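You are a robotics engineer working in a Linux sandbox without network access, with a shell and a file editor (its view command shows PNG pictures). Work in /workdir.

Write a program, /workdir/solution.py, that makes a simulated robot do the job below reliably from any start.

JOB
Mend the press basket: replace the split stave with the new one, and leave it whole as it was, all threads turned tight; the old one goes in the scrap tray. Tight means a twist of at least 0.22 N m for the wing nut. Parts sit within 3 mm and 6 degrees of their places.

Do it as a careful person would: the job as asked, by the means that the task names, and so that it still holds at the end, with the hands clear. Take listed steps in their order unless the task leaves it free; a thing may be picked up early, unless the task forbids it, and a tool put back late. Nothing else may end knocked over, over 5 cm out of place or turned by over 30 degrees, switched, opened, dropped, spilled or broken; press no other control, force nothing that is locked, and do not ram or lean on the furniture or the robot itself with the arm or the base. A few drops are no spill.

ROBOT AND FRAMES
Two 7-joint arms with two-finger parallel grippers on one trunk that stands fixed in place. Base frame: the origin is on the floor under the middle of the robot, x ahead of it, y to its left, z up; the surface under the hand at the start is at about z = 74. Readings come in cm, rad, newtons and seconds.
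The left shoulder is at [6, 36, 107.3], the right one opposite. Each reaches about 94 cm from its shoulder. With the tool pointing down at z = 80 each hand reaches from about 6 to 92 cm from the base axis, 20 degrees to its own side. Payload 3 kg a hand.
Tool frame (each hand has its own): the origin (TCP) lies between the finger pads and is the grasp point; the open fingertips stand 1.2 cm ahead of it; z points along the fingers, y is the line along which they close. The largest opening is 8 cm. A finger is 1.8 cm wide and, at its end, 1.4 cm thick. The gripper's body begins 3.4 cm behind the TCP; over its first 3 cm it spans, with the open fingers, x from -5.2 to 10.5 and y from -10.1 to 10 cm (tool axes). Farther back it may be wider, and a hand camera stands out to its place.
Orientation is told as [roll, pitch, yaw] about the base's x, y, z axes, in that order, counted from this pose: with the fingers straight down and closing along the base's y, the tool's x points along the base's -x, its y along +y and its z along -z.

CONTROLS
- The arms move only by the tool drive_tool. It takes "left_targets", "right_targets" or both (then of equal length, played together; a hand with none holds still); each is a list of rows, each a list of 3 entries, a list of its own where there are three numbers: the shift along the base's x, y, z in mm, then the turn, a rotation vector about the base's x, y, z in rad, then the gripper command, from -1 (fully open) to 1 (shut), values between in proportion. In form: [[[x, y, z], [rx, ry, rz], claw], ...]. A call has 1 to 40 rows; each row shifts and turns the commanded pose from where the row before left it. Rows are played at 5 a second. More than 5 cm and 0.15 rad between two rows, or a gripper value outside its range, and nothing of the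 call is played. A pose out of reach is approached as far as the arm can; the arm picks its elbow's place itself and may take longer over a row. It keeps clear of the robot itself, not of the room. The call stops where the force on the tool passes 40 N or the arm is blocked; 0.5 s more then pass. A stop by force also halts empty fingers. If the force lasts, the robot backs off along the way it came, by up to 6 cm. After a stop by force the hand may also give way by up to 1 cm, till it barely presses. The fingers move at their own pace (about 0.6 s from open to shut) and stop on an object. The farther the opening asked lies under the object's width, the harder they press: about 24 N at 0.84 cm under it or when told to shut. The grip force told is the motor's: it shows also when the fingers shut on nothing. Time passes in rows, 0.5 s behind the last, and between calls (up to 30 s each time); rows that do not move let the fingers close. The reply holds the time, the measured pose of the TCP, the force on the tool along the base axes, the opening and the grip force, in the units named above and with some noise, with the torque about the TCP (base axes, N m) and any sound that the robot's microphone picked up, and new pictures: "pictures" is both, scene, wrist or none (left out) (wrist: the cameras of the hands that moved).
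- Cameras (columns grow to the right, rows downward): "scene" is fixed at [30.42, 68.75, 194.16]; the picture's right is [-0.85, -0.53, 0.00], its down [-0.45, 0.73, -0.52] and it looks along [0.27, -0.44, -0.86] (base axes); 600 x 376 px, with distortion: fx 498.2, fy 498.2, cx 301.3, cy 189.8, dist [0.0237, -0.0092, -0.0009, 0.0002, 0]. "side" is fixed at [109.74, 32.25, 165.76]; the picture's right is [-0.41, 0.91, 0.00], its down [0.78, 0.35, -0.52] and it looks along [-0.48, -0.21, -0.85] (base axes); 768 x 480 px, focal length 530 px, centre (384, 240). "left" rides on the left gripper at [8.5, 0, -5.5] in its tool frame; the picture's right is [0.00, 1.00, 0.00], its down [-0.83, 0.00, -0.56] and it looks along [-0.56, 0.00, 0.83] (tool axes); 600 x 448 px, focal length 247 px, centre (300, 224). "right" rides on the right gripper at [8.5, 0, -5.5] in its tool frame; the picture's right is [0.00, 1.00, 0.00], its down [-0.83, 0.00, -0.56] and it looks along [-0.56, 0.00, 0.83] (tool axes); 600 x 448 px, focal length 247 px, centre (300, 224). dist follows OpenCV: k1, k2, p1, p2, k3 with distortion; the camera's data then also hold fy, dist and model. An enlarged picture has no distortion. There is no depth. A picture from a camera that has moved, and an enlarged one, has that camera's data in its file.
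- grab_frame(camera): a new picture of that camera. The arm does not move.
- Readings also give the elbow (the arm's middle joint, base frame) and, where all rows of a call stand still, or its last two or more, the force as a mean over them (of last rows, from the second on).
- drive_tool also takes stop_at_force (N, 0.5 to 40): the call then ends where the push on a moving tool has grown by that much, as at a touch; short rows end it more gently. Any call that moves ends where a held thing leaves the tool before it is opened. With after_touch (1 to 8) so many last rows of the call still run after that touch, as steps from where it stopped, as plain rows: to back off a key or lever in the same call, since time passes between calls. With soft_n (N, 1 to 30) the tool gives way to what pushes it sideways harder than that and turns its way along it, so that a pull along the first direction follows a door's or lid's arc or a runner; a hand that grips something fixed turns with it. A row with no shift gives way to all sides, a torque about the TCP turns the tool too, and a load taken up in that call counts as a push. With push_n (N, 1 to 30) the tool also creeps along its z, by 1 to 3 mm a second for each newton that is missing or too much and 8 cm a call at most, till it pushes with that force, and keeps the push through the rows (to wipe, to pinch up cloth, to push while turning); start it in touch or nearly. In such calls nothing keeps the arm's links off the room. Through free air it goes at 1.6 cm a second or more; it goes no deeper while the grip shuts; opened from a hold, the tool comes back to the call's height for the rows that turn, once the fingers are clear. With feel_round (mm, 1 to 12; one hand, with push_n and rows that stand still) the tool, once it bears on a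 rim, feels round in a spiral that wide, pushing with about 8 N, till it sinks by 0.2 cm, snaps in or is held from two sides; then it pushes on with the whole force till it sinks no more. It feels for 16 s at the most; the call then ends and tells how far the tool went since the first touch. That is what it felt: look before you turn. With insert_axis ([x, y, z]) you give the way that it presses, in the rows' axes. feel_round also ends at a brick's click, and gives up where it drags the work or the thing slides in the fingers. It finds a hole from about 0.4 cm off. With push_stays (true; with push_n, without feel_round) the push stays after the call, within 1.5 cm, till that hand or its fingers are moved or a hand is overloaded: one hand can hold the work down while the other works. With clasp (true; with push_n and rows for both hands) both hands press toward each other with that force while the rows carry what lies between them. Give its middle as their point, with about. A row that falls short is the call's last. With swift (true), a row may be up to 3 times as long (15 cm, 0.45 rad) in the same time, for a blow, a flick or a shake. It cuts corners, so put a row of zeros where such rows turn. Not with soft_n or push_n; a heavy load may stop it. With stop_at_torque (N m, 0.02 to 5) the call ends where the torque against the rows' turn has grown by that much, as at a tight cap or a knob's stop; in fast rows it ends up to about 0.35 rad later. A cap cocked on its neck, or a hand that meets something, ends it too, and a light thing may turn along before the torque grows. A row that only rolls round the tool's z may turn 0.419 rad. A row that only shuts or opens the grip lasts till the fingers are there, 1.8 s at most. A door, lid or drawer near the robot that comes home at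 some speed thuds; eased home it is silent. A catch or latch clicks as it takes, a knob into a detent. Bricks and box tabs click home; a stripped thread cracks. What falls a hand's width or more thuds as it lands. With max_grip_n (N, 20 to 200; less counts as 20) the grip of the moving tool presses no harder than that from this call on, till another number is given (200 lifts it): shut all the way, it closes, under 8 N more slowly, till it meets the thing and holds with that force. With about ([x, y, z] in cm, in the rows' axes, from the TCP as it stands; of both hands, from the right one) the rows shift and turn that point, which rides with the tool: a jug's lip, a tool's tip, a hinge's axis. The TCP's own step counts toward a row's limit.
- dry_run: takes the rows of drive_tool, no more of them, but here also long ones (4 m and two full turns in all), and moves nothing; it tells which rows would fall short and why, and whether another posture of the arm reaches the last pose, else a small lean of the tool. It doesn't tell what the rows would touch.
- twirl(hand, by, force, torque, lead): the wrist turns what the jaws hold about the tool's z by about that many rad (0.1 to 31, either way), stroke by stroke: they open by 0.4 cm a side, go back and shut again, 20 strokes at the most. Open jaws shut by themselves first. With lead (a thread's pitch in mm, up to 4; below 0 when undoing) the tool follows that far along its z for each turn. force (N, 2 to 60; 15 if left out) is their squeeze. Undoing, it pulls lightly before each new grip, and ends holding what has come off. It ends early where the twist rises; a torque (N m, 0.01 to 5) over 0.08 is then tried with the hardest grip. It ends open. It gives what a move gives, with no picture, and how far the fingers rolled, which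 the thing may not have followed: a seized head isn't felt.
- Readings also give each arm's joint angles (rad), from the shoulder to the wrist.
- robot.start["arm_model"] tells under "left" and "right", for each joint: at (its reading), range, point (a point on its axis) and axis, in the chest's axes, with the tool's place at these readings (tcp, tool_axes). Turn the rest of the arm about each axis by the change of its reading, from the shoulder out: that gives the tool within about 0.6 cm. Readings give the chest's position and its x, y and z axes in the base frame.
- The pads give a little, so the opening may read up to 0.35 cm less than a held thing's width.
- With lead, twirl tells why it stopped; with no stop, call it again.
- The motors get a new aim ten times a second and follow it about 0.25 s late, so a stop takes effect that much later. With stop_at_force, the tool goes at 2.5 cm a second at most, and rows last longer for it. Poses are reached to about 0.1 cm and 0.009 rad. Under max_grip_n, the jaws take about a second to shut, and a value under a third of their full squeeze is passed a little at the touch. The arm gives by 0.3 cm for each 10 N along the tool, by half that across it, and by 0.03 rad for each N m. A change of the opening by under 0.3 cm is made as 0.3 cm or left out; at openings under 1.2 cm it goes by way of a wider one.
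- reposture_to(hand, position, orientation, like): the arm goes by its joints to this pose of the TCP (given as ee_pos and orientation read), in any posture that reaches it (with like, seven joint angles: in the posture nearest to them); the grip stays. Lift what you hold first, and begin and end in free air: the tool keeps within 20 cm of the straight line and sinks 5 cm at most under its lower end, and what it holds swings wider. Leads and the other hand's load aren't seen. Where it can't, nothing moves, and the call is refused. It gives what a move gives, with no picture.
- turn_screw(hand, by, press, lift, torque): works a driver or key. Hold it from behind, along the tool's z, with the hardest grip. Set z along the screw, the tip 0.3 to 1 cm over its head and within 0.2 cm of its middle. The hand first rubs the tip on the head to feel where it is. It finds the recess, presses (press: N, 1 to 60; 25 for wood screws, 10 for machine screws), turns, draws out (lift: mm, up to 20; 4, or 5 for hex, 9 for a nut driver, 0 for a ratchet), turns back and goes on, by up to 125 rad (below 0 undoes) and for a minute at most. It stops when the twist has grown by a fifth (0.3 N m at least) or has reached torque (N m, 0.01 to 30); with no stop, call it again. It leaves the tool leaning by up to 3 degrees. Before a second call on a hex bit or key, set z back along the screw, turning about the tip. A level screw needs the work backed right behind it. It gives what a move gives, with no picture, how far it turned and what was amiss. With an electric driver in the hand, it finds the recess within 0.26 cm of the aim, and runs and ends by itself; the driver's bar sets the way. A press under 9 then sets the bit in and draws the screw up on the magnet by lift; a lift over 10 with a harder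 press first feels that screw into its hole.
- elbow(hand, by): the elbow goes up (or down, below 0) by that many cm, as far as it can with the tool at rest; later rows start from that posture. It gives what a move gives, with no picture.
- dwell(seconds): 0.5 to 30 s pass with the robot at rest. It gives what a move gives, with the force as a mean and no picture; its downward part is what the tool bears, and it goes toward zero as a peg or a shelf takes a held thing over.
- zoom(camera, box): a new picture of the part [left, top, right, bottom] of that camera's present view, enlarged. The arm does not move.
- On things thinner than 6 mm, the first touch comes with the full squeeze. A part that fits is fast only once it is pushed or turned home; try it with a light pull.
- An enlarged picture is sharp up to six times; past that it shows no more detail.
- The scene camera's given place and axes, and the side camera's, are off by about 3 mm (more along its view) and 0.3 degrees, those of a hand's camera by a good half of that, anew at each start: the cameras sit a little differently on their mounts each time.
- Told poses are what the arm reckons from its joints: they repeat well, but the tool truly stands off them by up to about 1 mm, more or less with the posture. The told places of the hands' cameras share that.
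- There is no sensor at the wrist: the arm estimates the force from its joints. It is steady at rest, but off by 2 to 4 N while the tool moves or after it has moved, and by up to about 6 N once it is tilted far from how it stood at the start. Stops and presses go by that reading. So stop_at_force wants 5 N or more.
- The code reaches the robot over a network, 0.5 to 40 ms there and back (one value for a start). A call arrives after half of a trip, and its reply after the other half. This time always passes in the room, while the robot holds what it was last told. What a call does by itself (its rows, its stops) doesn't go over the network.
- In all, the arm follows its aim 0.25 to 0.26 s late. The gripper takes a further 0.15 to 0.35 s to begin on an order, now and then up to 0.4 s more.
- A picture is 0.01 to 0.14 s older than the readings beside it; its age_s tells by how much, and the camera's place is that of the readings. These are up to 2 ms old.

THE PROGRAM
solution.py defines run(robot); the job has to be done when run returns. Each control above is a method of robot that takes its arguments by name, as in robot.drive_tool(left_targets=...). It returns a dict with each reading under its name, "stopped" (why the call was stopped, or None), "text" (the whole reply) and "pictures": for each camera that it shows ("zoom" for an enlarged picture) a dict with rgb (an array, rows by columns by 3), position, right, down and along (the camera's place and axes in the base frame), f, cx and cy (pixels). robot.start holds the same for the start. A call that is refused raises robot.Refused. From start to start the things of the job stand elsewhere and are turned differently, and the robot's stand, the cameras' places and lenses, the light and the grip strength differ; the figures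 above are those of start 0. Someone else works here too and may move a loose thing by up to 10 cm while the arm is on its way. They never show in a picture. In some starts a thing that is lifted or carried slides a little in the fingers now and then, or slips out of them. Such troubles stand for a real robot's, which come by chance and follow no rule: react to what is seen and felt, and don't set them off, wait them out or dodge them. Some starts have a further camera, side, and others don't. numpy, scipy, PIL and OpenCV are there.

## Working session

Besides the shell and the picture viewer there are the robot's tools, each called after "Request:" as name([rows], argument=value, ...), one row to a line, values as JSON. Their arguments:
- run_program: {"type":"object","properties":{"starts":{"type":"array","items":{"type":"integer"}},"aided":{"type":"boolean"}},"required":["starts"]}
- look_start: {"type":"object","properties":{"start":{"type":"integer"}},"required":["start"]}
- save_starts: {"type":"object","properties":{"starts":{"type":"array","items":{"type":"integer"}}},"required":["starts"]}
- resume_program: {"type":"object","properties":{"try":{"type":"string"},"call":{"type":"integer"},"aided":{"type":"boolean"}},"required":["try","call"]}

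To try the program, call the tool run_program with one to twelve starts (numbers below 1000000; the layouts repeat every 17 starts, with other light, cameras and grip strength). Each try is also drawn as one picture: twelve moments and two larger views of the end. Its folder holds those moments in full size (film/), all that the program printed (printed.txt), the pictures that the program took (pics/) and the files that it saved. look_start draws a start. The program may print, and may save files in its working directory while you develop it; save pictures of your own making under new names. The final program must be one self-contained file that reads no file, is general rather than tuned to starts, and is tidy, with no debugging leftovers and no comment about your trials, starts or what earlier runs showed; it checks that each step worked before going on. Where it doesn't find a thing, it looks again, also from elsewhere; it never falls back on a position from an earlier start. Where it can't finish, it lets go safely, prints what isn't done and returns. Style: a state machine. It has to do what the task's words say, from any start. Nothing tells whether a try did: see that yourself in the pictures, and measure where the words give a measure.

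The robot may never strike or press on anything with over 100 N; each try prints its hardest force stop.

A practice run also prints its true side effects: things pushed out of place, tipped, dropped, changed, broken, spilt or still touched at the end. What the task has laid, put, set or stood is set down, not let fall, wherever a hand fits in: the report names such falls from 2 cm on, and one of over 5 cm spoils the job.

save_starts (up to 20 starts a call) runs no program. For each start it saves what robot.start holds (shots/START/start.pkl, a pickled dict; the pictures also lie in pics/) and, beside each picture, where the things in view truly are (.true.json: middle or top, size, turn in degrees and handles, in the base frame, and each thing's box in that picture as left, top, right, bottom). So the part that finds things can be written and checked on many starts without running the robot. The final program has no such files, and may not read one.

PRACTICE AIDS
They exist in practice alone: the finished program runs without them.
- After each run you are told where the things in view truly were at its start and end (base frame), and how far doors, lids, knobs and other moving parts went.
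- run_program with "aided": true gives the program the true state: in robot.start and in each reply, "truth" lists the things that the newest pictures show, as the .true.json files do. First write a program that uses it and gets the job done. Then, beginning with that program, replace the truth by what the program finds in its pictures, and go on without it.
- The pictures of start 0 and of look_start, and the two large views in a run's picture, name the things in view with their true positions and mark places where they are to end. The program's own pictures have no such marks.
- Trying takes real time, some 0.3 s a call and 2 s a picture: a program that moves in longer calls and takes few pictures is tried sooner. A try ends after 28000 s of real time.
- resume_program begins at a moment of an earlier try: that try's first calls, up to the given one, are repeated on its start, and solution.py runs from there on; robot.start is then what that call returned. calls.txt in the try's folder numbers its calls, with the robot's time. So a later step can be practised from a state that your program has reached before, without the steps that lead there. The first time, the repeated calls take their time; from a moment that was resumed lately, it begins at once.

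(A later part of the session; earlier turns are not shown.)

```bash
cd /workdir && cat src/35_view.py src/50_arm.py
```

```text
# --------------------------------------------------------------------------------------
# Pictures. Colours are told by log(r/g), log(g/b) and log(g), each against the table's.
# --------------------------------------------------------------------------------------
def sample(image, pixels):
    grid = np.asarray(pixels - 0.5, np.float32)
    return cv2.remap(image, grid[..., 0], grid[..., 1], cv2.INTER_LINEAR, borderMode=cv2.BORDER_REPLICATE)


def ramp(value, zero, one):
    return np.clip((value - zero) / (one - zero), 0, 1).astype(np.float32)


def edge_strength(slope):
    return slope ** 2 / (slope ** 2 + 0.08 ** 2)


def tone_of(image):
    r, g, b = cv2.split(np.log(image + 4))
    return cv2.merge([r - g, g - b, g])


DIRECTIONS = 8
COLOURS = {
    "": lambda rg, gb, light: np.ones_like(light),
    "red": lambda rg, gb, light: ramp(rg - gb, 0.25, 0.5),
    "brass": lambda rg, gb, light: np.maximum(ramp(gb, 0.4, 0.65), ramp(light, 0.6, 0.9) * ramp(gb, -0.25, -0.1)),  # or glare
    "wood": lambda rg, gb, light: ramp(gb - 0.5 * rg, 0.07, 0.15) * ramp(gb, 0.75, 0.5),
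    "weathered": lambda rg, gb, light: ramp(abs(rg + gb + 0.05), 0.2, 0.13) * ramp(abs(rg - gb), 0.2, 0.12),
    "grey": lambda rg, gb, light: ramp(rg + gb, -0.18, -0.3),
    "white": lambda rg, gb, light: ramp(rg + gb, -0.15, -0.28) * ramp(light, 0.45, 0.8),
    "table": lambda rg, gb, light: ramp(abs(rg - gb), 0.11, 0.07) * ramp(abs(rg + gb), 0.25, 0.15),
}


class View:
    def __init__(self, picture, mount=np.zeros(6), table_tone=np.zeros(3), blockers=()):
        axes = np.stack([picture["right"], picture["down"], picture["along"]], 1)
        self.told_eye = Pose(picture["position"], Rotation.from_matrix(axes).as_matrix())
        self.eye = self.told_eye.nudged(mount)
        self.focal = float(picture["f"])
        self.centre = np.array([picture["cx"], picture["cy"]], float)
        self.image = cv2.GaussianBlur(picture["rgb"].astype(np.float32), (0, 0), 0.7)
        self.size = np.array(self.image.shape[1::-1])
        self.table_tone = table_tone
        self.blockers = list(blockers)
        self.maps = {}
        self.changed = np.float32(1)

    def project(self, points, eye=None):
        seen = (eye or self.eye).inverse()(points)
        return self.centre + self.focal * seen[..., :2] / np.maximum(seen[..., 2:], 0.5)

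    def shows(self, points, eye=None, margin=0):
        pixel = self.project(points, eye)
        ahead = (eye or self.eye).inverse()(points)[..., 2] > 1
        return ahead & np.all((pixel > margin) & (pixel < self.size - margin), -1)

    def colour(self, name):
        """How well each pixel fits the named colour, from 0 to 1."""
        if name not in self.maps:
            self.maps[name] = COLOURS[name](*cv2.split(tone_of(self.image) - np.float32(self.table_tone)))
        return self.maps[name] if name == "table" else self.maps[name] * self.changed

    @cached_property
    def edges(self):
        """How strong an edge each pixel lies on, for each direction across it."""
        dx, dy = (cv2.Sobel(self.image, -1, *order, scale=0.25) for order in ((1, 0), (0, 1)))
        angles = np.arange(DIRECTIONS) * PI / DIRECTIONS
        slopes = np.array([np.linalg.norm(math.cos(a) * dx + math.sin(a) * dy, axis=2) for a in angles])
        slopes /= self.image.mean(2) + 40
        return np.float32(edge_strength(slopes) * ramp(slopes / (slopes.max(0) + 1e-9), 0.8, 0.95))

    def rays(self, step):
        """Directions through a grid of pixels, in the camera's frame."""
        pixels = np.stack(np.meshgrid(*(np.arange(step / 2, size, step) for size in self.size)), -1)
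        return np.dstack([(pixels - self.centre) / self.focal, np.ones(pixels.shape[:2])])

    def compare_with(self, earlier):
        """From now on only what differs from an earlier view from the same place has a colour."""
        pixels = earlier.project(self.told_eye(50 * self.rays(1)), earlier.told_eye)
        change = cv2.GaussianBlur(tone_of(self.image) - sample(tone_of(earlier.image), pixels), (0, 0), 1.2)
        rg, gb, light = cv2.split(change - np.median(change, (0, 1)))
        self.changed = ramp(np.hypot((rg + gb) / 0.08, light / 0.14), 0.5, 1.0)

    def block(self, shapes):
        self.blockers += shapes
        self.__dict__.pop("unblocked", None)

    @cached_property
    def unblocked(self):
        """A coarse mask of the pixels that the blockers leave free."""
        far = self.eye(100 * self.rays(4))
        hidden = np.zeros(far.shape[:2], bool)
        for blocker in self.blockers:
            hidden |= blocker.hides(far.reshape(-1, 3), self.eye.p).reshape(hidden.shape)
        return cv2.erode(np.float32(~hidden), np.ones((3, 3)))

    def spread(self, image, grid):
        """The image's values at a grid of points, and which of these points the view shows."""
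        pixels = self.project(grid)
        return sample(image, pixels), self.shows(grid) & (sample(self.unblocked, pixels / 4) > 0.9)


def level_grid(centre, half, cell, z):
    steps = np.arange(-half, half + 1) * cell
    x, y = np.meshgrid(centre[0] + steps, centre[1] + steps, indexing="ij")
    return np.stack([x, y, np.full_like(x, z)], -1)


def colour_from_above(views, grid, colour, combine):
    """The fit to a colour at each point of the grid, combined over the views that show it."""
    values, shown = map(np.array, zip(*(view.spread(view.colour(colour), grid) for view in views)))
    return combine(np.ma.masked_array(values, ~shown), 0).filled(0).astype(np.float32)


def surround_of(points, gap, count=36):
    """Evenly spread points at this gap outside the footprint of the points."""
    corners = points[ConvexHull(points[:, :2]).vertices, :2]
    grown = (corners[:, None] + circle(gap, 0, 12)[:, :2]).reshape(-1, 2)
    path = grown[ConvexHull(grown).vertices]
    path = np.vstack([path, path[:1]])
    run = np.concatenate([[0], np.cumsum(np.linalg.norm(np.diff(path, axis=0), axis=1))])
    at = np.linspace(0, run[-1], count, endpoint=False)
    return np.column_stack([np.interp(at, run, path[:, 0]), np.interp(at, run, path[:, 1]),
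                            np.full(count, points[:, 2].min())])


def sweep(shape, centre, radius, layer, rate, count):
    """Slides and turns the shape over the level round centre; gives the best (score, pose) pairs.

    layer(grid, kind) tells what the pictures show of one kind at a grid of points. rate(pose, mean_under)
    scores all shifts of a pose at once, from the means of such layers under sets of points.
    """
    extent = np.linalg.norm(shape.edges.point[:, :2], axis=1).max() + 1
    cell = min(0.6, extent / 10)
    half, pad = math.ceil(radius / cell), math.ceil(extent / cell) + 1
    size = 2 * half + 1

    @lru_cache(None)
    def level(k, kind):
        return layer(level_grid(centre, half + pad, cell, centre[2] + k * cell), kind)

    def mean_under(points, kinds):
        total = np.zeros((size, size), np.float32)
        for (i, j, k), kind in zip(np.rint((points - centre) / cell).astype(int).tolist(), kinds):
            total += level(k, kind)[pad + i:pad + i + size, pad + j:pad + j + size]
        return total / max(len(points), 1)

    two_fold = shape.contains(shape.filling.point * [-1, -1, 1]).all()
    yaws = np.arange(0, PI if two_fold else 2 * PI, 1.6 * cell / extent)
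    best, best_yaw = np.full((size, size), -1, np.float32), np.zeros((size, size))
    for yaw in yaws:
        score = rate(upright(centre, yaw), mean_under)
        best_yaw[score > best] = yaw
        best = np.maximum(best, score)
    grid, found = level_grid(centre, half, cell, centre[2]), []
    for _ in range(count):
        peak = np.unravel_index(best.argmax(), best.shape)
        found.append((float(best[peak]), upright(grid[peak], best_yaw[peak])))
        best[np.linalg.norm(grid - grid[peak], axis=2) < 0.6 * extent] = -1
    return found


def scan_colours(views, shape, centre, radius, count):
    """The places where the shape's colours fit best, with bare table round it."""
    surround = surround_of(shape.edges.point, 1.0)
    groups = {colour: np.random.default_rng(0).permutation(shape.filling.point[shape.filling.colour == colour])[:80]
              for colour in np.unique(shape.filling.colour) if colour}
    lowest = min(groups, key=lambda colour: groups[colour][:, 2].min())

    def rate(pose, mean_under):
        fits = {colour: mean_under(pose(points), repeat((colour, np.mean))) for colour, points in groups.items()}
        alike, bare = (mean_under(pose(surround), repeat(kind)) for kind in ((lowest, np.min), ("table", np.max)))
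        return np.maximum(fits[lowest] - alike, 0) * (0.5 + 0.5 * np.mean(list(fits.values()), 0)) * (0.25 + 0.75 * bare)

    return sweep(shape, centre, radius, lambda grid, kind: colour_from_above(views, grid, *kind), rate, count)


# --------------------------------------------------------------------------------------
# Arms
# --------------------------------------------------------------------------------------
PLAY_IN_HAND = (0.3, 0.15, 0.3, 0.05, 0.15, 0.05)  # along and about the tool's axes
PECKS = [(0, 0), (0.14, 0), (-0.14, 0), (0, 0.14), (0, -0.14), (0.28, 0), (-0.28, 0)]


class Trouble(Exception):
    """A step did not work out."""


class Link:
    """The robot, with its newest readings."""

    def __init__(self, robot):
        self.robot = robot
        self.readings = robot.start

    def call(self, control, **arguments):
        try:
            reply = getattr(self.robot, control)(**arguments)
        except self.robot.Refused as refusal:
            raise Trouble(f"{control} was refused: {refusal}") from refusal
        if "left_ee_pos" in reply:
            self.readings = reply
        return reply


class Arm:
    """One hand with its camera. Moves are collected as rows and then played."""
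    UPPER_ARM, FOREARM, WRIST_HEIGHT, WRIST_OFFSET = 32.7, 39.2, 20.7, 8.8
    CAMERA = Pose((8.5, 0, -5.5), np.array([[0, -0.827, -0.562], [1, 0, 0], [0, -0.562, 0.827]]))
    FOCAL, PICTURE = 247.0, np.array([600, 448])

    def __init__(self, link, side):
        self.link, self.side = link, side
        start = link.robot.start
        model = start["arm_model"][side]
        self.shoulder = np.array(start["chest position"]) + np.array(model["point"][1]) @ np.array(start["chest axes"])
        self.roll_middle = -np.mean(model["range"][6]) * np.sign(np.dot(model["axis"][6], model["tool_axes"][2]))
        self.home = {"position": self.read("ee_pos"), "orientation": self.read("orientation"), "like": self.read("joint angles")}
        self.goal = self.pose
        self.claw = -1.0
        self.rows = []
        self.load = None          # the part in the fingers
        self.hold = None          # its pose in the tool's frame
        self.grip = None          # the way it was taken, with the width that the jaws found
        self.mount = np.zeros(6)  # how the camera sits, against its told place
        self.calibrated = False
        self.table_tone = np.zeros(3)

    # Readings and reach
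    def read(self, name):
        return self.link.readings[f"{self.side}_{name}"]

    @property
    def pose(self):
        return Pose(self.read("ee_pos"), Rotation.from_euler("xyz", self.read("orientation")).as_matrix() @ TOOL_DOWN)

    @property
    def twist(self):
        return float(self.read("torque")[2])

    @property
    def width(self):
        return float(self.read("grip_width"))

    def heading(self, point):
        return bearing(point - self.shoulder)

    def wrist(self, pose):
        """Where the wrist would be at this pose, from the shoulder."""
        axis = pose.R[:, 2]
        span = pose.p - self.WRIST_HEIGHT * axis - self.shoulder
        return span - self.WRIST_OFFSET * unit(span - (span @ axis) * axis)

    def spare_reach(self, pose):
        """How many cm the arm has left when the tool is at this pose."""
        return self.UPPER_ARM + self.FOREARM - length(self.wrist(pose))

    def forearm(self, pose):
        """The forearm's direction in the tool's frame, with the elbow up."""
        span = length(self.wrist(pose))
        along = unit(self.wrist(pose))
        cosine = min(1, (self.FOREARM ** 2 + span ** 2 - self.UPPER_ARM ** 2) / (2 * self.FOREARM * span))
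        return (cosine * along - math.sqrt(1 - cosine ** 2) * unit(Z - along[2] * along)) @ pose.R

    def wrist_body(self, pose):
        """Points round which the wrist and the forearm's end are 6 cm thick."""
        wrist, forearm = self.shoulder + self.wrist(pose), pose.R @ self.forearm(pose)
        across = unit(np.cross(pose.R[:, 2], wrist - pose.p))
        return np.array([wrist + side * across - back * forearm for side in (-8, 0, 8) for back in (0, 10)])

    def wrist_turn(self, pose):
        """About how far the last joint would stand from the middle of its range, anticlockwise."""
        x, y, _ = self.forearm(pose)
        return wrap(-math.atan2(y, -x) - self.roll_middle)

    def ease(self, pose):
        """The least of the margins, in about cm, that the arm has at this pose."""
        turn_range = 3.0 - 0.37 / max(length(self.forearm(pose)[:2]), 0.1)  # less sure where the wrist is straight
        return min(self.spare_reach(pose) - 0.5, length(self.wrist(pose)) - 23,
                   8 * (turn_range - abs(self.wrist_turn(pose))), 20 * (1.15 - slant(pose)))

    def facing(self, point, yaw, wrist_turn=0.0):
        """Fingers down at the point, with this yaw or its opposite, whichever suits the wrist."""
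        poses = [Pose(point, pointing(yaw + half)) for half in (0, PI)]
        return min(poses, key=lambda pose: abs(self.wrist_turn(pose) - wrist_turn))

    def drawn_in(self, pose, spare=3.0):
        """The pose, brought nearer if it would leave the arm less reach than this."""
        for _ in range(4):
            pose = pose.shifted(min(0, self.spare_reach(pose) - spare) * flat(self.heading(pose.p)))
        return pose

    # Rows
    def step(self, shift=(0, 0, 0), rotation=(0, 0, 0), pace=4.0, turn_pace=0.14):
        shift, rotation = np.array(shift, float), np.array(rotation, float)
        count = max(1, math.ceil(max(length(shift) / pace, length(rotation) / turn_pace) - 1e-9))
        self.rows += [[(10 * shift / count).tolist(), (rotation / count).tolist(), self.claw]] * count
        self.goal = Pose(self.goal.p + shift, turn(rotation) @ self.goal.R)
        return self

    def roll(self, angle, turn_pace=0.4):
        """Turns about the tool's axis, anticlockwise as seen from the wrist."""
        return self.step(rotation=-angle * self.goal.R[:, 2], turn_pace=turn_pace)

    def rest(self, rows=1):
        for _ in range(rows):
            self.step()
        return self

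    def jaws(self, width):
        self.claw = float(np.clip(1 - width / 4, -1, 1))
        return self.rest()

    def move(self, pose, pace=4.0):
        """A line to the pose, as straight as the reach allows, turning the way round that the wrist allows."""
        start = self.goal
        swing = self.wrist_turn(pose) - self.wrist_turn(start) + wrap(self.heading(pose.p) - self.heading(start.p))
        x, y, z, w = Rotation.from_matrix(pose.R @ start.R.T).as_quat()
        swing += wrap(2 * math.atan2(z, w) - swing)
        lean = turn_vector(turn(-swing * Z) @ pose.R @ start.R.T)
        count = math.ceil(max(length(pose.p - start.p) / pace, math.hypot(swing, length(lean)) / 0.135) - 1e-4)
        spare = min(1.5, self.spare_reach(start), self.spare_reach(pose))
        for share in np.linspace(0, 1, count + 1)[1:]:
            R = turn(share * swing * Z) @ turn(share * lean) @ start.R
            between = self.drawn_in(Pose(start.p + share * (pose.p - start.p), R), spare)
            self.step(between.p - self.goal.p, turn_vector(R @ self.goal.R.T), 4.9, 0.149)
        return self

    def play(self, **stops):
        """Plays the collected rows; tells whether one of the stops cut them short."""
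        rows, self.rows = self.rows, []
        stopped, stretched = None, False
        while rows and not (stopped or stretched):
            reply = self.link.call("drive_tool", **{f"{self.side}_targets": rows[:40]}, **stops)
            stopped, stretched, rows = reply["stopped"], "out of reach" in reply["text"], rows[40:]
        miss = self.goal.inverse() * self.pose
        short = length(miss.p) > 1.0 or length(turn_vector(miss.R)) > 0.08
        if stopped or stretched or short:
            self.goal = self.pose
        slipped = "left the tool" in (stopped or "")
        if self.load and (slipped or self.width < self.grip.width - 0.7):
            raise Trouble(f"the {self.part_with(astray=True).name} slipped out of the fingers")
        if stopped and (slipped or not stops):
            raise Trouble(f"the {self.side} arm was {stopped}")
        if short and not stopped:
            raise Trouble(f"the {self.side} arm fell short of its pose")
        return bool(stopped)

    # Skills
    def unwind(self, height):
        """If the shoulder has wound itself toward its ends, rises and swings back into the posture that it began in."""
        first, _, third = self.read("joint angles")[:3]
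        if max(abs(first), abs(third)) > (2.3 if self.load else 1.5):
            self.move(self.drawn_in(Pose(at_height(self.goal.p, height), self.goal.R))).rest().play()
            with suppress(Trouble):
                self.link.call("reposture_to", hand=self.side, **self.home)
            self.goal = self.pose

    def travel(self, pose, height, route=None):
        """Goes up to the height, across by way of the poses that route(start, end) gives, and down to the pose."""
        if self.spare_reach(pose) < 0:
            raise Trouble(f"a pose is out of the {self.side} arm's reach")
        self.unwind(height + 14)
        by = route(self.goal, pose) if route else []
        if length((pose.p - self.goal.p)[:2]) > 2.5 or max(slant(pose), slant(self.goal)) > 0.2:
            for stop in (self.goal, *by, pose):
                raised = Pose(at_height(stop.p, max(stop.p[2], height)), stop.R)
                self.move(self.drawn_in(raised, 1.0 if stop in by else 0.1))
        self.move(pose).rest().play()
        self.goal = self.pose

    def look(self, point=None, span=None):
        """A view from the hand; enlarged, if asked, to about span cm round the point."""
        tool = self.pose
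        share = 1.0
        if span:
            seen = (tool * self.CAMERA).inverse()(point)
            share = float(np.clip(span * self.FOCAL / seen[2] / self.PICTURE[1], 1 / 6, 1))
        if share > 0.9:
            reply = self.link.call("grab_frame", camera=self.side)
        else:
            half = share * self.PICTURE / 2
            middle = np.clip(self.PICTURE / 2 + self.FOCAL * seen[:2] / seen[2], half, self.PICTURE - half)
            reply = self.link.call("zoom", camera=self.side, box=[round(v) for v in (*(middle - half), *(middle + half))])
        blockers = [finger_shape(self.width).placed(tool)]
        if self.load:
            blockers.append(self.load.shape.placed(tool * self.hold))
        return View(next(iter(reply["pictures"].values())), self.mount, self.table_tone, blockers)

    def pinch(self, pose, width, what, opening=None, grazing=False):
        """Comes down on the pose with open jaws, if grazing by feel for the table, and shuts them on this width."""
        up = rising(pose)
        self.jaws(opening or opening_for(width)).move(pose.shifted(up * ((self.goal.p - pose.p) @ up))).play()
        if self.move(pose.shifted(0.3 * grazing * up), pace=0.5).play(stop_at_force=9):
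            raise Trouble(f"the fingers met something on the way to the {what}")
        if grazing and self.step(-0.8 * Z, pace=0.1).play(stop_at_force=6):
            self.step(0.06 * Z)
        self.jaws(0).rest().play()
        if abs(self.width - width) > 0.45:
            raise Trouble(f"the fingers did not shut properly on the {what}")

    def carry(self, part, grip):
        self.load, self.hold, self.grip = part, self.pose.inverse() * part.pose, grip._replace(width=self.width)

    def part_with(self, astray=False):
        """Notes that the load is out of the fingers, and where it was last."""
        part, self.load = self.load, None
        part.pose, part.astray = self.pose * self.hold, astray
        return part

    def check_hold(self, doubt=0.0):
        """Measures how the load sits in the fingers, heeding only a change of more than doubt; tells whether it could."""
        part, tool = self.load, self.pose
        view = self.look((tool * self.hold)(part.middle), part.span)
        view.blockers = view.blockers[:1]

        def refit(slide, reach):
            return fit_about(tool, [view], part.shape, tool.nudged(slide) * self.hold, PLAY_IN_HAND, reach)

        fit = refit(np.zeros(6), 0.5)
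        if fit.support < 0.7:
            slides = [(x, 0, z, 0, swing, 0) for x in (0, -0.5, 0.5) for z in (0, 0.6) for swing in np.arange(-3, 4) * 0.2]
            fit = max([fit] + [refit(slide, 0.6) for slide in slides], key=merit)
        if merit(fit) < 0.35:
            return False
        if length(fit.pose.p - tool(self.hold.p)) > doubt:
            self.hold = tool.inverse() * fit.pose
        return True

    def tool_for(self, pose):
        """The tool's pose that puts the load at this pose."""
        return pose * self.hold.inverse()

    def place_for(self, pose):
        """This pose for the load or, if that is awkward, the same turned by half a turn."""
        return max((pose, pose * HALF_TURN), key=lambda place: min(self.ease(self.tool_for(place)), 2))

    def lower(self, pose, force=6, beyond=0.7):
        """Lowers the load to the pose until it bears; gives how much higher than that it stopped."""
        goal = self.tool_for(pose)
        self.move(Pose(at_height(goal.p, self.goal.p[2]), goal.R)).play()
        touched = self.goal.p[2] > goal.p[2] + 1.2 and self.move(goal.shifted(0.8 * Z), 0.5).play(stop_at_force=force + 2)
        touched = touched or self.move(goal.shifted(-beyond * Z), 0.2).play(stop_at_force=force)
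        return self.pose.p[2] - goal.p[2] if touched else -beyond

    def insert(self, pose):
        """Lowers the load into a snug place, trying round it if it lands on the rim; tells whether it went in."""
        for x, y in PECKS:
            if abs(self.lower(pose.shifted(self.goal.R @ (x, y, 0)))) < 0.35:
                return True
            self.step(0.5 * Z).play()
        return False

    def release(self, rise=4.5):
        """Opens the jaws a little, unless they are shut on nothing, and draws them up."""
        if self.load:
            self.part_with()
        if self.width > 0.2:
            self.jaws(min(8.0, self.width + 1.6))
        self.rest().step(rise * rising(self.goal), pace=1.5).play()
```

```bash
cd /workdir && cat src/60_bench.py
```

```text
# --------------------------------------------------------------------------------------
# The bench: what is known to be where, and how to find it
# --------------------------------------------------------------------------------------
TOLD_LEVEL = 74.0
CLEAR = 16.5  # the TCP's height over the table at which the fingers pass over everything
ROUND_BASKET = 14.0  # the radius at which small things are carried round the basket, not over it
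ON_TABLE = (1.0, 1.0, 0.08, 0.0, 0.0, 0.3)
Room = namedtuple("Room", "grid to_edge to_clutter in_clutter")


class Part:
    def __init__(self, name, shape, grips=(), rests=(), falls=(), body=None):
        self.name, self.shape, self.body = name, shape, body
        self.grips, self.falls = grips, falls
        self.rests = [(cost, shape.resting(rotation)) for cost, rotation in rests]
        self.pose = None
        self.astray = False  # it is not known to stand upright at its pose
        self.misses = 0      # failed attempts in a row to pick it up
        low, high = shape.edges.point.min(0), shape.edges.point.max(0)
        self.middle = (low + high) / 2
        self.radius = float(np.linalg.norm(shape.edges.point[:, :2], axis=1).max())
        self.span = length(high - low) + 2.5
        self.tall = high[2] > 5

    @property
    def centre(self):
        return self.pose(self.middle)

    def solid(self):
        return (self.body or self.shape).placed(self.pose)


class Bench:
    def __init__(self, robot):
        link = Link(robot)
        self.arms = [Arm(link, "left"), Arm(link, "right")]
        self.arm = None
        self.level = TOLD_LEVEL
        self.basket = Part("basket", PAN)
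        self.tray = Part("scrap tray", TRAY, body=TRAY_WALLS)
        self.holder = Part("new stave", STAVE + HOLDER, body=HOLDER)
        self.hoop = Part("hoop", HOOP, HOOP_GRIPS, HOOP_RESTS, HOOP_FALLS)
        self.nuts = [Part("wing nut", NUT, NUT_GRIPS, NUT_RESTS, NUT_FALLS) for _ in RODS_AT]
        self.staves = [Part("stave", STAVE) for _ in SLOTS]
        self.old = Part("split stave", OLD_STAVE, STAVE_GRIPS, OLD_RESTS, STAVE_FALLS)
        self.new = Part("new stave", STAVE, STAVE_GRIPS, NEW_RESTS, STAVE_FALLS)
        self.mounted = {}  # the parts on the basket, with their poses in its frame
        self.first_survey = None
        self.room = None
        self.hoop_spot = None  # kept free until the hoop comes off
        self.taken_spots = []  # where a part could not be set down
        self.mount(self.hoop, HOOP_ON_BASKET)
        for rod, nut in enumerate(self.nuts):
            self.mount(nut, on_rod(rod, NUT_SEAT))
        for stave, slot in zip(self.staves, SLOTS):
            self.mount(stave, slot)

    def mount(self, part, pose):
        self.mounted[part] = pose
        self.basket.shape = self.basket_without()

    def unmount(self, part):
        del self.mounted[part]
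        self.basket.shape = self.basket_without()

    def basket_without(self, *left_out):
        return sum((part.shape.placed(pose) for part, pose in self.mounted.items() if part not in left_out), PAN)

    def things(self, but=None):
        """The parts that are on the table by themselves."""
        parts = (self.basket, self.tray, self.holder, self.hoop, *self.nuts, self.old, self.new)
        return [part for part in parts if part.pose and part not in self.mounted and part is not but]

    # Hands
    def take_hand(self, *points):
        """Puts the hand to work that reaches these points best."""
        def ease(arm):
            spare = min(arm.spare_reach(Pose(point, TOOL_DOWN)) for point in points)
            return min(spare, 4) + 0.5 * (arm is self.arm)
        return self.put_to_work(max(self.arms, key=ease))

    def put_to_work(self, arm):
        if arm is not self.arm:
            for other in self.arms:
                if other is not arm:
                    self.withdraw(other)
            self.arm = arm
        if not arm.calibrated:
            self.calibrate()
        return arm

    def withdraw(self, arm):
        heading = math.copysign(0.8, arm.shoulder[1])
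        aside = at_height(arm.shoulder + 31 * flat(heading), self.level + 38)
        arm.travel(Pose(aside, pointing(heading)), self.level + CLEAR + 8)

    def way_round(self, start, end):
        """Poses on a way that leaves and enters the basket radially, and passes it on the robot's side."""
        centre = at_height(self.basket.pose.p, 0)
        ends = [at_height(pose.p, 0) - centre for pose in (start, end)]
        first, last = (bearing(offset) % (2 * PI) for offset in ends)
        if abs(first - last) < 0.15:
            return []
        way = [offset * max(1, ROUND_BASKET / length(offset)) for offset in ends]
        if np.linalg.norm(np.linspace(*way, 30), axis=1).min() < ROUND_BASKET - 1:
            way[1:1] = [ROUND_BASKET * flat(a) for a in np.linspace(first, last, 2 + int(abs(first - last) / 0.6))]
        return [Pose(centre + point, end.R if i else start.R) for i, point in enumerate(way)]

    def go(self, pose):
        arm = self.arm
        height = self.level + CLEAR + 6 * math.sin(max(slant(pose), slant(arm.goal)))
        if arm.load and not arm.grip.usual:
            height += arm.load.span - 5
        arm.travel(pose, height, None if arm.load in (None, self.hoop) else self.way_round)

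    # Things that stand
    def survey_views(self, ahead):
        """One view of the whole table from each hand."""
        views = {}
        for arm in sorted(self.arms, key=lambda arm: arm is not self.arm):
            vantage = Pose((ahead, math.copysign(24, arm.shoulder[1]), TOLD_LEVEL + 42), pointing(0, 0.1))
            arm.jaws(8).travel(vantage, self.level + CLEAR + 8)
            view = views[arm] = arm.look()
            tones, shown = view.spread(tone_of(view.image), level_grid((68, 10), 45, 1.0, self.level)[33:58])
            view.table_tone = arm.table_tone = np.median(tones[shown], 0)
        self.arm = None
        return [views[arm] for arm in self.arms]

    def pick_out(self, part, views, centre, radius, slack=ON_TABLE):
        """Looks for a standing part round centre in the views; tells whether it is there."""
        fit = fit_standing(views, part.shape, centre, radius, slack)
        if fit.support < 0.5:
            return False
        turned_round = part.pose and abs(wrap(fit.pose.yaw - part.pose.yaw)) > PI / 2
        part.pose = fit.pose * HALF_TURN if turned_round else fit.pose
        return True

    def search_standing(self, part):
        """Looks for the basket or the tray, which is not where it was, from above and from both sides."""
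        arm, last = self.arm, part.pose.p
        views = []
        for aside in (0, 14, -14):
            heading = arm.heading(last)
            above = last + aside * flat(heading + PI / 2) - 8 * flat(heading)
            self.go(arm.drawn_in(Pose(at_height(above, self.level + 34), pointing(heading))))
            views.append(arm.look())
            if self.pick_out(part, views[-2:], last, 18 + 8 * len(views)):
                return
        raise Trouble(f"the {part.name} is not to be seen")

    def sight(self, part, vantage):
        """Measures the basket or the tray from vantage(its pose), following it if it has moved; gives the view."""
        for _ in range(4):
            self.go(vantage(part.pose))
            view = self.arm.look(part.centre, part.span)
            fit = fit_shape([view], part.shape, part.pose, ON_TABLE, 0.8)
            if fit.support < 0.45:
                self.search_standing(part)
                continue
            change = part.pose.inverse() * fit.pose
            part.pose = fit_shape([view], part.shape, fit.pose, ON_TABLE, 0.3).pose
            if length(change.p) < 1.0 and abs(change.yaw) < 0.2:
                return view
        raise Trouble(f"the {part.name} could not be measured")

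    def overview(self, place):
        return self.arm.drawn_in(Pose(at_height(place.p, self.level + 21), pointing(self.arm.heading(place.p))))

    def turned_views(self, point, span):
        """Two more views of the point, with the hand turned to either side."""
        arm, views = self.arm, []
        for angle in np.array([-1.3, 2.3]) * (1 if arm.roll_middle < 0 else -1):
            arm.roll(angle).rest(2).play()
            views.append(arm.look(point, span))
        return views

    def feel_level(self):
        """Finds the table's level by a light touch on the hoop: a camera cannot tell how high it sits on the hand."""
        arm, basket = self.arm, self.basket
        tops = basket.pose([(0, side * STAVE_CIRCLE, HOOP_SEAT + HOOP_HEIGHT) for side in (1, -1)])
        top = min(tops, key=lambda point: length(point - arm.shoulder))
        touch = arm.facing(top + FINGER_TIP * Z, basket.pose.yaw)
        arm.jaws(0)
        self.go(touch.shifted(2 * Z))
        felt = arm.move(touch.shifted(-1.2 * Z), 0.2).play(stop_at_force=7)
        error = arm.pose.p[2] - touch.p[2]
        arm.step(3 * Z).jaws(8).play()
        return basket.pose.p[2] + (error if felt and abs(error) < 1 else 0)

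    def calibrate(self):
        """Finds how the camera sits on the working hand, from three views of the basket on the table's level."""
        arm, basket = self.arm, self.basket
        views = [self.sight(basket, self.overview)] + self.turned_views(basket.centre, basket.span)
        fit = fit_shape(views, basket.shape, basket.pose, (1.0, 1.0, 0.2, 0, 0, 0.1), 0.6,
                        mount_slack=(0.2, 0.2, 0.2, 0.004, 0.004, 0.004))
        if fit.support < 0.5:
            raise Trouble("the views of the basket do not agree")
        basket.pose = fit.pose
        if not any(other.calibrated for other in self.arms):
            level = self.feel_level()
            for part in self.things(but=basket):
                part.pose = part.pose.shifted((level - self.level) * Z)
            self.level = level
        lift = (self.level - fit.pose.p[2]) * Z
        basket.pose = fit.pose.shifted(lift)
        arm.mount, arm.calibrated = fit.mount + np.append(lift @ views[0].eye.R, np.zeros(3)), True

    def measure_on_basket(self, part, view, tries, slack, reach=0.5):
        """Fits a mounted part by itself, starting from poses in the basket's frame."""
        basket = self.basket.pose
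        others = [self.basket_without(part).placed(basket)]
        fit = best_fit([view], part.shape, [basket * pose for pose in tries], slack, reach, others)
        part.pose = fit.pose
        return fit._replace(pose=basket.inverse() * fit.pose)

    def measure_stave(self, stave, view):
        """How well the view shows a stave in its pocket, and how far its top leans from its place."""
        slot = self.mounted[stave]
        tries = [slot.nudged((0, 0, 0, lean, 0, 0)) for lean in (0, -0.11, 0.11)]
        fit = self.measure_on_basket(stave, view, tries, (0.03, 0.03, 0.03, 0.05, 0.02, 0.02))
        return fit.support, length(fit.pose(STAVE_LENGTH * Z) - slot(STAVE_LENGTH * Z))

    # Things that have fallen or have been moved
    def leads(self, part, views, centre, radius):
        """Poses round centre in which the views may show a loose part; the likeliest come first."""
        alike = [other.shape.placed(self.basket.pose * pose) for other, pose in self.mounted.items() if other.shape is part.shape]
        alike += [other.solid() for other in self.things(but=part) if other.shape is part.shape]
        for view in views:
            view.block(alike)
        levels = [(part.falls, at_height(centre, self.level), radius)]
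        if length((centre - self.basket.pose.p)[:2]) < radius + PAN_RADIUS:
            levels.append((part.falls[:2], self.basket.pose(NUT_SEAT * Z), PAN_RADIUS))
        fits = []
        for scan in (scan_colours, scan_edges):
            found = [lead for level in levels for lead in likely_poses(scan, views, part.shape, *level)]
            for _, pose in sorted(found, key=lambda lead: -lead[0])[:6]:
                fits.append(fit_about(Pose(pose(part.middle)), views, part.shape, pose, FREE, 1.0))
        return [fit.pose for fit in sorted(fits, key=merit, reverse=True)]

    def inspect(self, part, centre, radius, tries):
        """Looks at a spot from three sides; tells whether the loose part is there."""
        arm = self.take_hand(at_height(centre, self.level + 21))
        self.go(self.overview(Pose(centre)))
        span = part.span + 2 * radius
        views = [arm.look(centre, span)] + self.turned_views(centre, span)
        tries = tries + self.leads(part, views, centre, radius)[:8]
        fit = fit_any_way(views, part.shape, tries, [other.solid() for other in self.things(but=part)])
        sunk = self.level - fit.pose(part.shape.edges.point)[:, 2].min()
        if merit(fit) < 0.58 or sunk > 0.5:
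            return False
        part.pose = fit.pose.shifted(sunk * Z) if sunk > -0.3 else fit.pose
        return True

    def search_loose(self, part):
        """Finds a loose part, however it lies, by what has changed on the table since the start."""
        last = part.pose
        ahead, earlier = self.first_survey
        views = self.survey_views(ahead)
        for view, before in zip(views, earlier):
            view.compare_with(before)
        leads = self.leads(part, views, last.p, 45 if part.misses else 28)
        spots = []
        while leads and len(spots) < 3:
            centre = leads[0](part.middle)
            near = [pose for pose in leads if length((pose(part.middle) - centre)[:2]) < 5]
            leads = [pose for pose in leads if pose not in near]
            spots.append((centre, 5, near[:6]))
        straight_down = [last.shifted(-fall * Z) for fall in np.arange(0, last.p[2] - self.level + 1, 1.5)]
        spots.insert(1, (at_height(last(part.middle), self.level + 5), 12, straight_down))
        if not any(self.inspect(part, *spot) for spot in spots):
            raise Trouble(f"the {part.name} is not to be seen")
        if part.tall:  # A stave's foot is its lower end or, when it lies, the end it toppled over.
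            foot, top = (end[2] * 3 + length((end - last.p)[:2]) for end in part.pose([0 * Z, STAVE_LENGTH * Z]))
            part.pose = part.pose * END_OVER_END if top < foot else part.pose
        if part.pose.R[:, 0] @ last.R[:, 0] < 0:
            part.pose = part.pose * HALF_TURN

    # Room on the table
    def map_table(self, views):
        """Notes how far each spot of the table is from its edge and from the things that are no part of the job."""
        grid = level_grid((62, 0), 85, 1.0, self.level)
        bare = cv2.blur(colour_from_above(views, grid, "table", np.max), (3, 3)) > 0.55
        labels, _ = ndimage.label(ndimage.binary_opening(bare, iterations=2))
        bare = labels == 1 + np.bincount(labels.ravel(), minlength=2)[1:].argmax()
        if not bare.any():
            raise Trouble("the table is not to be seen")
        top = cv2.fillConvexPoly(np.zeros(bare.shape, np.uint8), cv2.convexHull(cv2.findNonZero(np.uint8(bare))), 1) > 0
        for part in self.things():
            bare |= part.shape.distance(part.pose.inverse()(grid + 0.5 * Z)) < 3
        clutter = ndimage.binary_opening(top & ~bare, np.ones((3, 3)))
        self.room = Room(grid, *map(ndimage.distance_transform_edt, (top, ~clutter, clutter)))
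        over_basket = Pose(self.basket.pose(HOOP_SEAT * Z), TOOL_DOWN)
        arms = [arm for arm in self.arms if arm.spare_reach(over_basket) > 0] or self.arms
        self.hoop_spot = max((self.best_spot(self.hoop, [arm]) for arm in arms), key=lambda option: option[0])[1]

    def cells(self, points):
        """Where the points lie in the room's maps."""
        return tuple(np.clip(np.rint(points - self.room.grid[0, 0])[:, :2].astype(int), 0, len(self.room.grid) - 1).T)

    def best_spot(self, part, arms):
        """The spot near the basket, in reach of these arms, with most room for the part and the hand: (score, spot)."""
        grid, to_edge, to_clutter, _ = self.room

        def distance(point):
            return np.linalg.norm((grid - point)[..., :2], axis=2)

        radius = STAVE_LENGTH / 2 if part.tall else part.radius
        others = [(other.centre, other.radius, 12 if other.tall else 6) for other in self.things(but=part)]
        others += [(spot, 3, 6) for spot in self.taken_spots]
        if part is not self.hoop and self.hoop in self.mounted:
            others.append((self.hoop_spot.p, self.hoop.radius, 6))
        gaps = [(to_edge - radius, 9), (to_clutter - radius, 10)]
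        gaps += [(distance(centre) - size - radius, wanted) for centre, size, wanted in others]
        for arm in arms:
            gaps += [(distance(arm.shoulder) - 32, 8), (79 - distance(arm.shoulder), 8)]
        score = -distance(self.basket.pose.p) - 0.3 * distance(arms[0].pose.p)
        for gap, wanted in gaps:
            score -= np.where(gap < 2, np.inf, 150 * np.minimum(gap / wanted - 1, 0) ** 2)
        best = np.unravel_index(np.argmax(score), score.shape)
        return score[best], Pose(at_height(grid[best], self.level))

    def free_spot(self, part, for_both):
        for arms in (self.arms if for_both else [self.arm], [self.arm]):
            score, spot = self.best_spot(part, arms)
            if np.isfinite(score):
                return spot
        self.taken_spots.clear()
        raise Trouble(f"there is no room on the table for the {part.name}")

    def headroom(self, points):
        """How far the points are over the table and the clutter, which is taken to rise steeply from its outline."""
        return points[:, 2] - self.level - 2 * self.room.in_clutter[self.cells(points)]

    def clearance(self, arm, tool, opening, solids):
        """How far the hand at this pose stays from the table, the clutter and the solids."""
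        hand = hand_shape(round(opening, 1)).placed(tool)
        points, wrist = hand.edges.point, arm.wrist_body(tool)
        gaps = [self.headroom(points).min(), self.headroom(wrist).min() - 6]
        for solid in solids:
            if min(gaps) > 0 and np.linalg.norm(solid.edges.point - tool.p, axis=1).min() < 36:
                gaps += [solid.distance(points).min(), hand.distance(solid.edges.point).min(), solid.distance(wrist).min() - 6]
        return min(gaps)
```

```bash
cd /workdir && cat src/65_handling.py src/70_scrap.py
```

```text
# --------------------------------------------------------------------------------------
# Picking up and setting down, with the grip chosen to suit how a part lies
# --------------------------------------------------------------------------------------
def lowest_of_hand(tool, opening):
    return tool(hand_shape(round(opening, 1)).edges.point)[:, 2].min()


def ease_from_above(arm, tool):
    return min(arm.ease(tool), arm.ease(tool.shifted(CLEAR * Z)))


class Handler(Bench):
    def reachable(self, arm, tool, opening, solids, margin=0.08):
        """Whether the hand has room to come down to this pose and to leave it again."""
        return all(self.clearance(arm, tool.shifted(up * rising(tool)), opening, solids) > margin for up in (0, 2.5, 5, 9))

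    def grips_in_place(self, part):
        """The part's grips that come from above as it lies, drawn up as far as the table asks: (cost, grip)."""
        for rank, grip in enumerate(part.grips):
            tool, opening = part.pose * grip.tool, opening_for(grip.width)
            if slant(tool) > 0.9:
                continue
            least = max(0, self.level + 0.1 - lowest_of_hand(tool, opening))
            cost = slant(tool) ** 2 + 0.02 * min(rank, 16)
            if grip.usual and not least:
                yield cost, grip
            for lift in () if grip.usual else np.arange(least, 1.0, 0.35):
                in_part = part.pose.inverse() * tool.shifted(lift * Z)
                ends = [(rest_cost, rest * in_part) for rest_cost, rest in part.rests]
                onward = min([rest_cost + slant(end) ** 2 for rest_cost, end in ends
                              if slant(end) < 1.1 and lowest_of_hand(end, opening) > 0.08], default=20)
                yield cost + 3 + 1.5 * lift - least + onward, grip._replace(tool=in_part)

    def choose_grip(self, part, places):
        """The best (arm, grip) for the part as it lies and, if it can be, for bringing it to the first place or another."""
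        options = []
        dice = np.random.default_rng(part.misses)
        for (cost, grip), arm in product(self.grips_in_place(part), self.arms):
            tool = part.pose * grip.tool
            ease = ease_from_above(arm, tool)
            if ease > 0:
                onward = max((min(arm.ease(place * grip.tool), 2 if k else 4) for k, place in enumerate(places)), default=4)
                effort = 0.2 * (4 - min(ease, max(onward, 0))) + 2 * (onward < 0) + 0.05 * abs(arm.wrist_turn(tool))
                options.append((cost + effort + 0.3 * (arm is not self.arm) + dice.random() * min(part.misses, 2), arm, grip))
        solids = [thing.solid() for thing in self.things()]
        for _, arm, grip in sorted(options, key=lambda option: option[0]):
            if self.reachable(arm, part.pose * grip.tool, opening_for(grip.width), solids):
                return arm, grip
        if part.astray:
            self.drag_clear(part)
        part.astray = True
        raise Trouble(f"no hand could get at the {part.name}")

    def pulls(self, part, solids):
        """The shifts over the table that run a part into nothing; those that bring it most into the open come first."""
        points = part.pose(part.shape.edges.point)

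        def gap(shift):
            return min(solid.distance(points + shift).min() for solid in solids)

        def openness(shift):
            cells = self.cells(points + shift)
            return min(gap(shift), self.room.to_clutter[cells].min(), self.room.to_edge[cells].min() - 3)

        pulls = [far * flat(k * PI / 12) for far in (4, 8) for k in range(24)]
        pulls = [pull for pull in pulls if min(gap(share * pull) for share in (0.2, 0.5, 1)) > min(gap(0), 0) - 0.15]
        return sorted((pull for pull in pulls if openness(pull) > 0), key=openness, reverse=True)

    def strokes(self, part, solids):
        """Ways (the fingertips' start, their shift) to draw a part along by its top or to push it from behind."""
        top = max((point for point in part.centre + np.arange(0, 5, 0.1)[:, None] * Z if part.solid().contains(point)),
                  key=lambda point: point[2], default=part.centre)
        pulls, pushes = self.pulls(part, solids), []
        for pull in pulls:
            back = ((part.centre - part.pose(part.shape.edges.point)) @ unit(pull)).max() + 2
            behind = at_height(part.centre - back * unit(pull), self.level + 0.7)
            if min(solid.distance(behind) for solid in solids) > 1.1:
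                pushes.append((behind, pull + unit(pull)))
        draws = [(top + 0.4 * Z, pull) for pull in pulls[:2]]
        return pushes[:4] + draws if (part.misses + part.tall) % 2 == 0 else draws + pushes[:4]

    def drag_clear(self, part):
        """Moves a part that no hand can grip into the open, with the tips of the shut fingers."""
        solids = [thing.solid() for thing in self.things(but=part)]
        turns = [pointing(k * PI / 6, pitch) for pitch in (0, 0.3, -0.3, 0.55, -0.55, 0.8, -0.8, 1.0, -1.0) for k in range(12)]
        arms = sorted(self.arms, key=lambda arm: length(part.centre - arm.shoulder))
        for (tip, shift), margin, R, arm in product(self.strokes(part, solids), (0.8, 0.08), turns, arms):
            tool = Pose(tip - FINGER_TIP * R[:, 2], R)
            if all(ease_from_above(arm, end) > 1 and self.reachable(arm, end, 0, solids, margin)
                   for end in (tool, tool.shifted(shift))):
                self.put_to_work(arm).jaws(0)
                self.go(tool.shifted(4 * Z))
                floor = tool.shifted((self.level + 0.3 - lowest_of_hand(tool, 0)) * Z)
                if arm.move(floor, 0.4).play(stop_at_force=6):
                    arm.step(-0.25 * Z).play()
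                arm.step(shift, pace=0.5).play(stop_at_force=10)
                part.pose = part.pose.shifted(at_height(arm.pose.p - tool.p, 0))
                return

    def approach(self, part, places):
        """Brings the hand that suits best over the part; gives the grip."""
        arm, grip = self.choose_grip(part, places)
        self.put_to_work(arm)
        tool = part.pose * grip.tool
        self.go(tool.shifted((3 + part.span / 5) * rising(tool)))
        return grip

    def still_there(self, part):
        """Measures a part that should stand upright under the hand; tells whether it does."""
        view = self.arm.look(part.centre, part.span)
        blockers = [other.solid() for other in self.things(but=part)]
        fit = fit_shape([view], part.shape, part.pose, (1.0, 1.0, 0.02, 0.02, 0.02, 0.3), 0.8, blockers)
        if merit(fit) < 0.55 or fit.pose.tilt > 0.12:
            return False
        part.pose = fit_shape([view], part.shape, fit.pose, (0.5, 0.5, 0.01, 0.01, 0.01, 0.2), 0.3, blockers).pose
        return True

    def take(self, part, grip):
        """Grips the part where it is and eases it up."""
        arm, tool, seat = self.arm, part.pose * grip.tool, self.mounted.get(part)
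        arm.pinch(tool, grip.width, part.name, grazing=lowest_of_hand(tool, opening_for(grip.width)) < self.level + 0.15)
        arm.carry(part, grip)
        if seat:
            self.unmount(part)
        if arm.step(2.6 * rising(tool), pace=0.4).play(stop_at_force=12):
            arm.move(tool, 0.4).play(stop_at_force=8)
            arm.part_with(astray=not seat)
            if seat:
                self.mount(part, seat)
            raise Trouble(f"the {part.name} sticks")

    def pick_up(self, part, places=()):
        """Picks up a loose part, wherever it has got to."""
        try:
            if not part.astray:
                grip = self.approach(part, places)
                part.astray = not self.still_there(part)
            if part.astray:
                self.search_loose(part)
                grip = self.approach(part, places)
            self.take(part, grip)
        except Trouble:
            part.misses += 1
            raise
        part.misses = 0
        self.arm.step(2 * Z, pace=2).rest().play()
        self.arm.check_hold()

    def choose_place(self, frame, rests, yaws):
        """The best pose in which the hand can set its load down at the frame's origin, or None."""
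        arm, options = self.arm, []
        for cost, rest in rests:
            for yaw in yaws:
                place = frame * upright((0, 0, 0), yaw) * rest
                tool = arm.tool_for(place).shifted(0.3 * Z)
                ease = ease_from_above(arm, tool)
                if ease > 0 and lowest_of_hand(tool, arm.width + 1.6) > frame.p[2]:
                    top_away = place.R[:, 2] @ flat(arm.heading(place.p))
                    swing = abs(arm.wrist_turn(tool) - arm.wrist_turn(arm.goal))
                    options.append((cost + slant(tool) ** 2 + 0.1 * (swing - min(ease, 8)) + 0.4 * top_away, place, tool))
        solids = [thing.solid() for thing in self.things(but=arm.load)]
        return next((place for _, place, tool in sorted(options, key=lambda option: option[0])
                     if self.reachable(arm, tool, arm.width + 1.6, solids)), None)

    def set_down(self, place):
        arm, part = self.arm, self.arm.load
        self.go(arm.tool_for(place).shifted(4 * Z))
        arm.check_hold()
        if abs(arm.lower(place)) > 0.6:
            raise Trouble(f"the {part.name} did not come down where it should")
        arm.release()
        if part.tall and place.R[2, 2] < -0.5:
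            part.pose = part.pose * END_OVER_END
        part.astray = part.pose.tilt > 0.6
        if not part.astray:
            part.pose = upright(at_height(part.pose.p, self.level), part.pose.yaw)

    def park(self, for_both=False):
        """Sets the load down, upright if the grip allows, on a free spot in reach of this arm or of both."""
        part = self.arm.load
        spot = self.free_spot(part, for_both)
        as_taken = (20, part.shape.resting(turn_vector(part.pose.R)))
        try:
            place = self.choose_place(spot, part.rests + [as_taken], np.arange(24) * STEP)
            if not place:
                raise Trouble(f"there is no way to set the {part.name} down")
            self.set_down(place)
        except Trouble:
            if self.holds(part):
                self.taken_spots.append(spot.p)
            raise

    def holds(self, part):
        return self.arm is not None and self.arm.load is part

    def put_aside(self, part):
        """Leaves the part on a free spot of the table."""
        if not self.holds(part):
            self.pick_up(part)
        self.park()

    def can_fit(self, place):
        """Whether the hand holds its load the usual way and can bring it to the place."""
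        arm = self.arm
        tool = arm.tool_for(arm.place_for(place))
        return arm.grip.usual and slant(tool) < 0.15 and arm.ease(tool) > -0.4

    def fetch(self, part, place):
        """Gets the part into a hand that can fit it at the place, taking it anew as often as needed."""
        places = [place, place * HALF_TURN]
        for _ in range(5):
            if not self.holds(part):
                self.pick_up(part, places)
            arm = self.arm
            if self.can_fit(place):
                return arm
            self.park(for_both=arm.ease(Pose(place.p, arm.facing(place.p, 0).R)) < 1)
        raise Trouble(f"the {part.name} could not be taken the right way")


# --------------------------------------------------------------------------------------
# Laying a stave down: its foot is stood on the tray, and it then tips over between the pads
# --------------------------------------------------------------------------------------
TIPPING = [(0.7, 0.7), (0.85, 0.7), (1.0, 0.6), (1.15, 0.5), (1.3, 0.4), (1.45, 0.3)]  # stave's lean, tool's pitch
CAMERA_SIDES = [(Pose(), 6.0), (HALF_TURN, 1.8)]  # the camera swings up or down, and the margin that this leaves
FINGER_TIPS = rectangle(0.9, 3.2, 0.0)


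def tipping_path(hold, middle, yaw):
    """Tool poses that leave the held stave lying with its middle at this point, its top toward yaw."""
    if hold.R[0, 0] > 0:
        hold = hold * HALF_TURN
    lean_in_hand = math.atan2(-hold.R[0, 2], -hold.R[2, 2])
    first = max(TIPPING[0][0], lean_in_hand)
    stages = [(first, first - lean_in_hand)] + [(a, b) for a, b in TIPPING if a > first and a - b > lean_in_hand]
    pivot = middle - (STAVE_LENGTH / 2 - 0.3) * flat(yaw)
    path = []
    for lean, pitch in stages:
        corners = (Pose(R=pointing(yaw, lean - lean_in_hand)) * hold)(STAVE_CORNERS)
        foot = corners[STAVE_CORNERS[:, 2] < 1]
        low = foot[foot[:, 2] < foot[:, 2].min() + 0.3].mean(0)
        path.append(Pose(pivot - at_height(low, corners[:, 2].min()), pointing(yaw, pitch)))
    return path


def plan_laying(bench, arm, hold):
    """The way of laying the stave in the tray that leaves the most margin: (margin, path, its end pose)."""
    tray, level = bench.tray.pose, bench.level
    to_tray = tray.inverse()
    posts = [(bench.basket.pose.p, PAN_RADIUS, ROD_TOP), (bench.new.centre, 3.0, 11.0)]
    hand = hand_shape(3.0).edges.point[::3]
    plans = []
    for (roll, cap), yaw in product(CAMERA_SIDES, tray.yaw + np.arange(24) * STEP):
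        for x, y in product((0, -1.5, 1.5, -3, 3), repeat=2):
            middle = tray((x, y, TRAY_FLOOR))
            path = [pose * roll for pose in tipping_path(roll * hold, middle, yaw)]
            lying = upright(middle, yaw) * OLD_STAVE.resting(PI / 2 * Y)
            standing = (path[0] * hold)(STAVE_CORNERS)
            footprint = np.vstack([standing[STAVE_CORNERS[:, 2] < 1], lying(STAVE_CORNERS), path[-1](FINGER_TIPS)])
            inside = (TRAY_HALF - 0.7 - abs(to_tray(footprint))[:, :2]).min()
            if inside < 0:
                continue
            body = np.vstack([pose(hand) for pose in (path[0], path[-1])])
            clear = min(np.maximum(np.linalg.norm((body - at)[:, :2], axis=1) - radius, body[:, 2] - level - height).min()
                        for at, radius, height in posts)
            ease = min(arm.ease(pose) for pose in (path[0], path[-1], path[0].shifted(12 * Z)))
            clutter = np.maximum(bench.room.to_clutter[bench.cells(body)], bench.headroom(body) / 2 - 2).min()
            margins = [2 * inside, clear - 1.5, max(clutter, 0.1), ease, cap]
            plans.append((min(margins) + 0.05 * np.minimum(margins, 6).sum(), path, lying))
    return max(plans, key=lambda plan: plan[0], default=(-1, None, None))
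```

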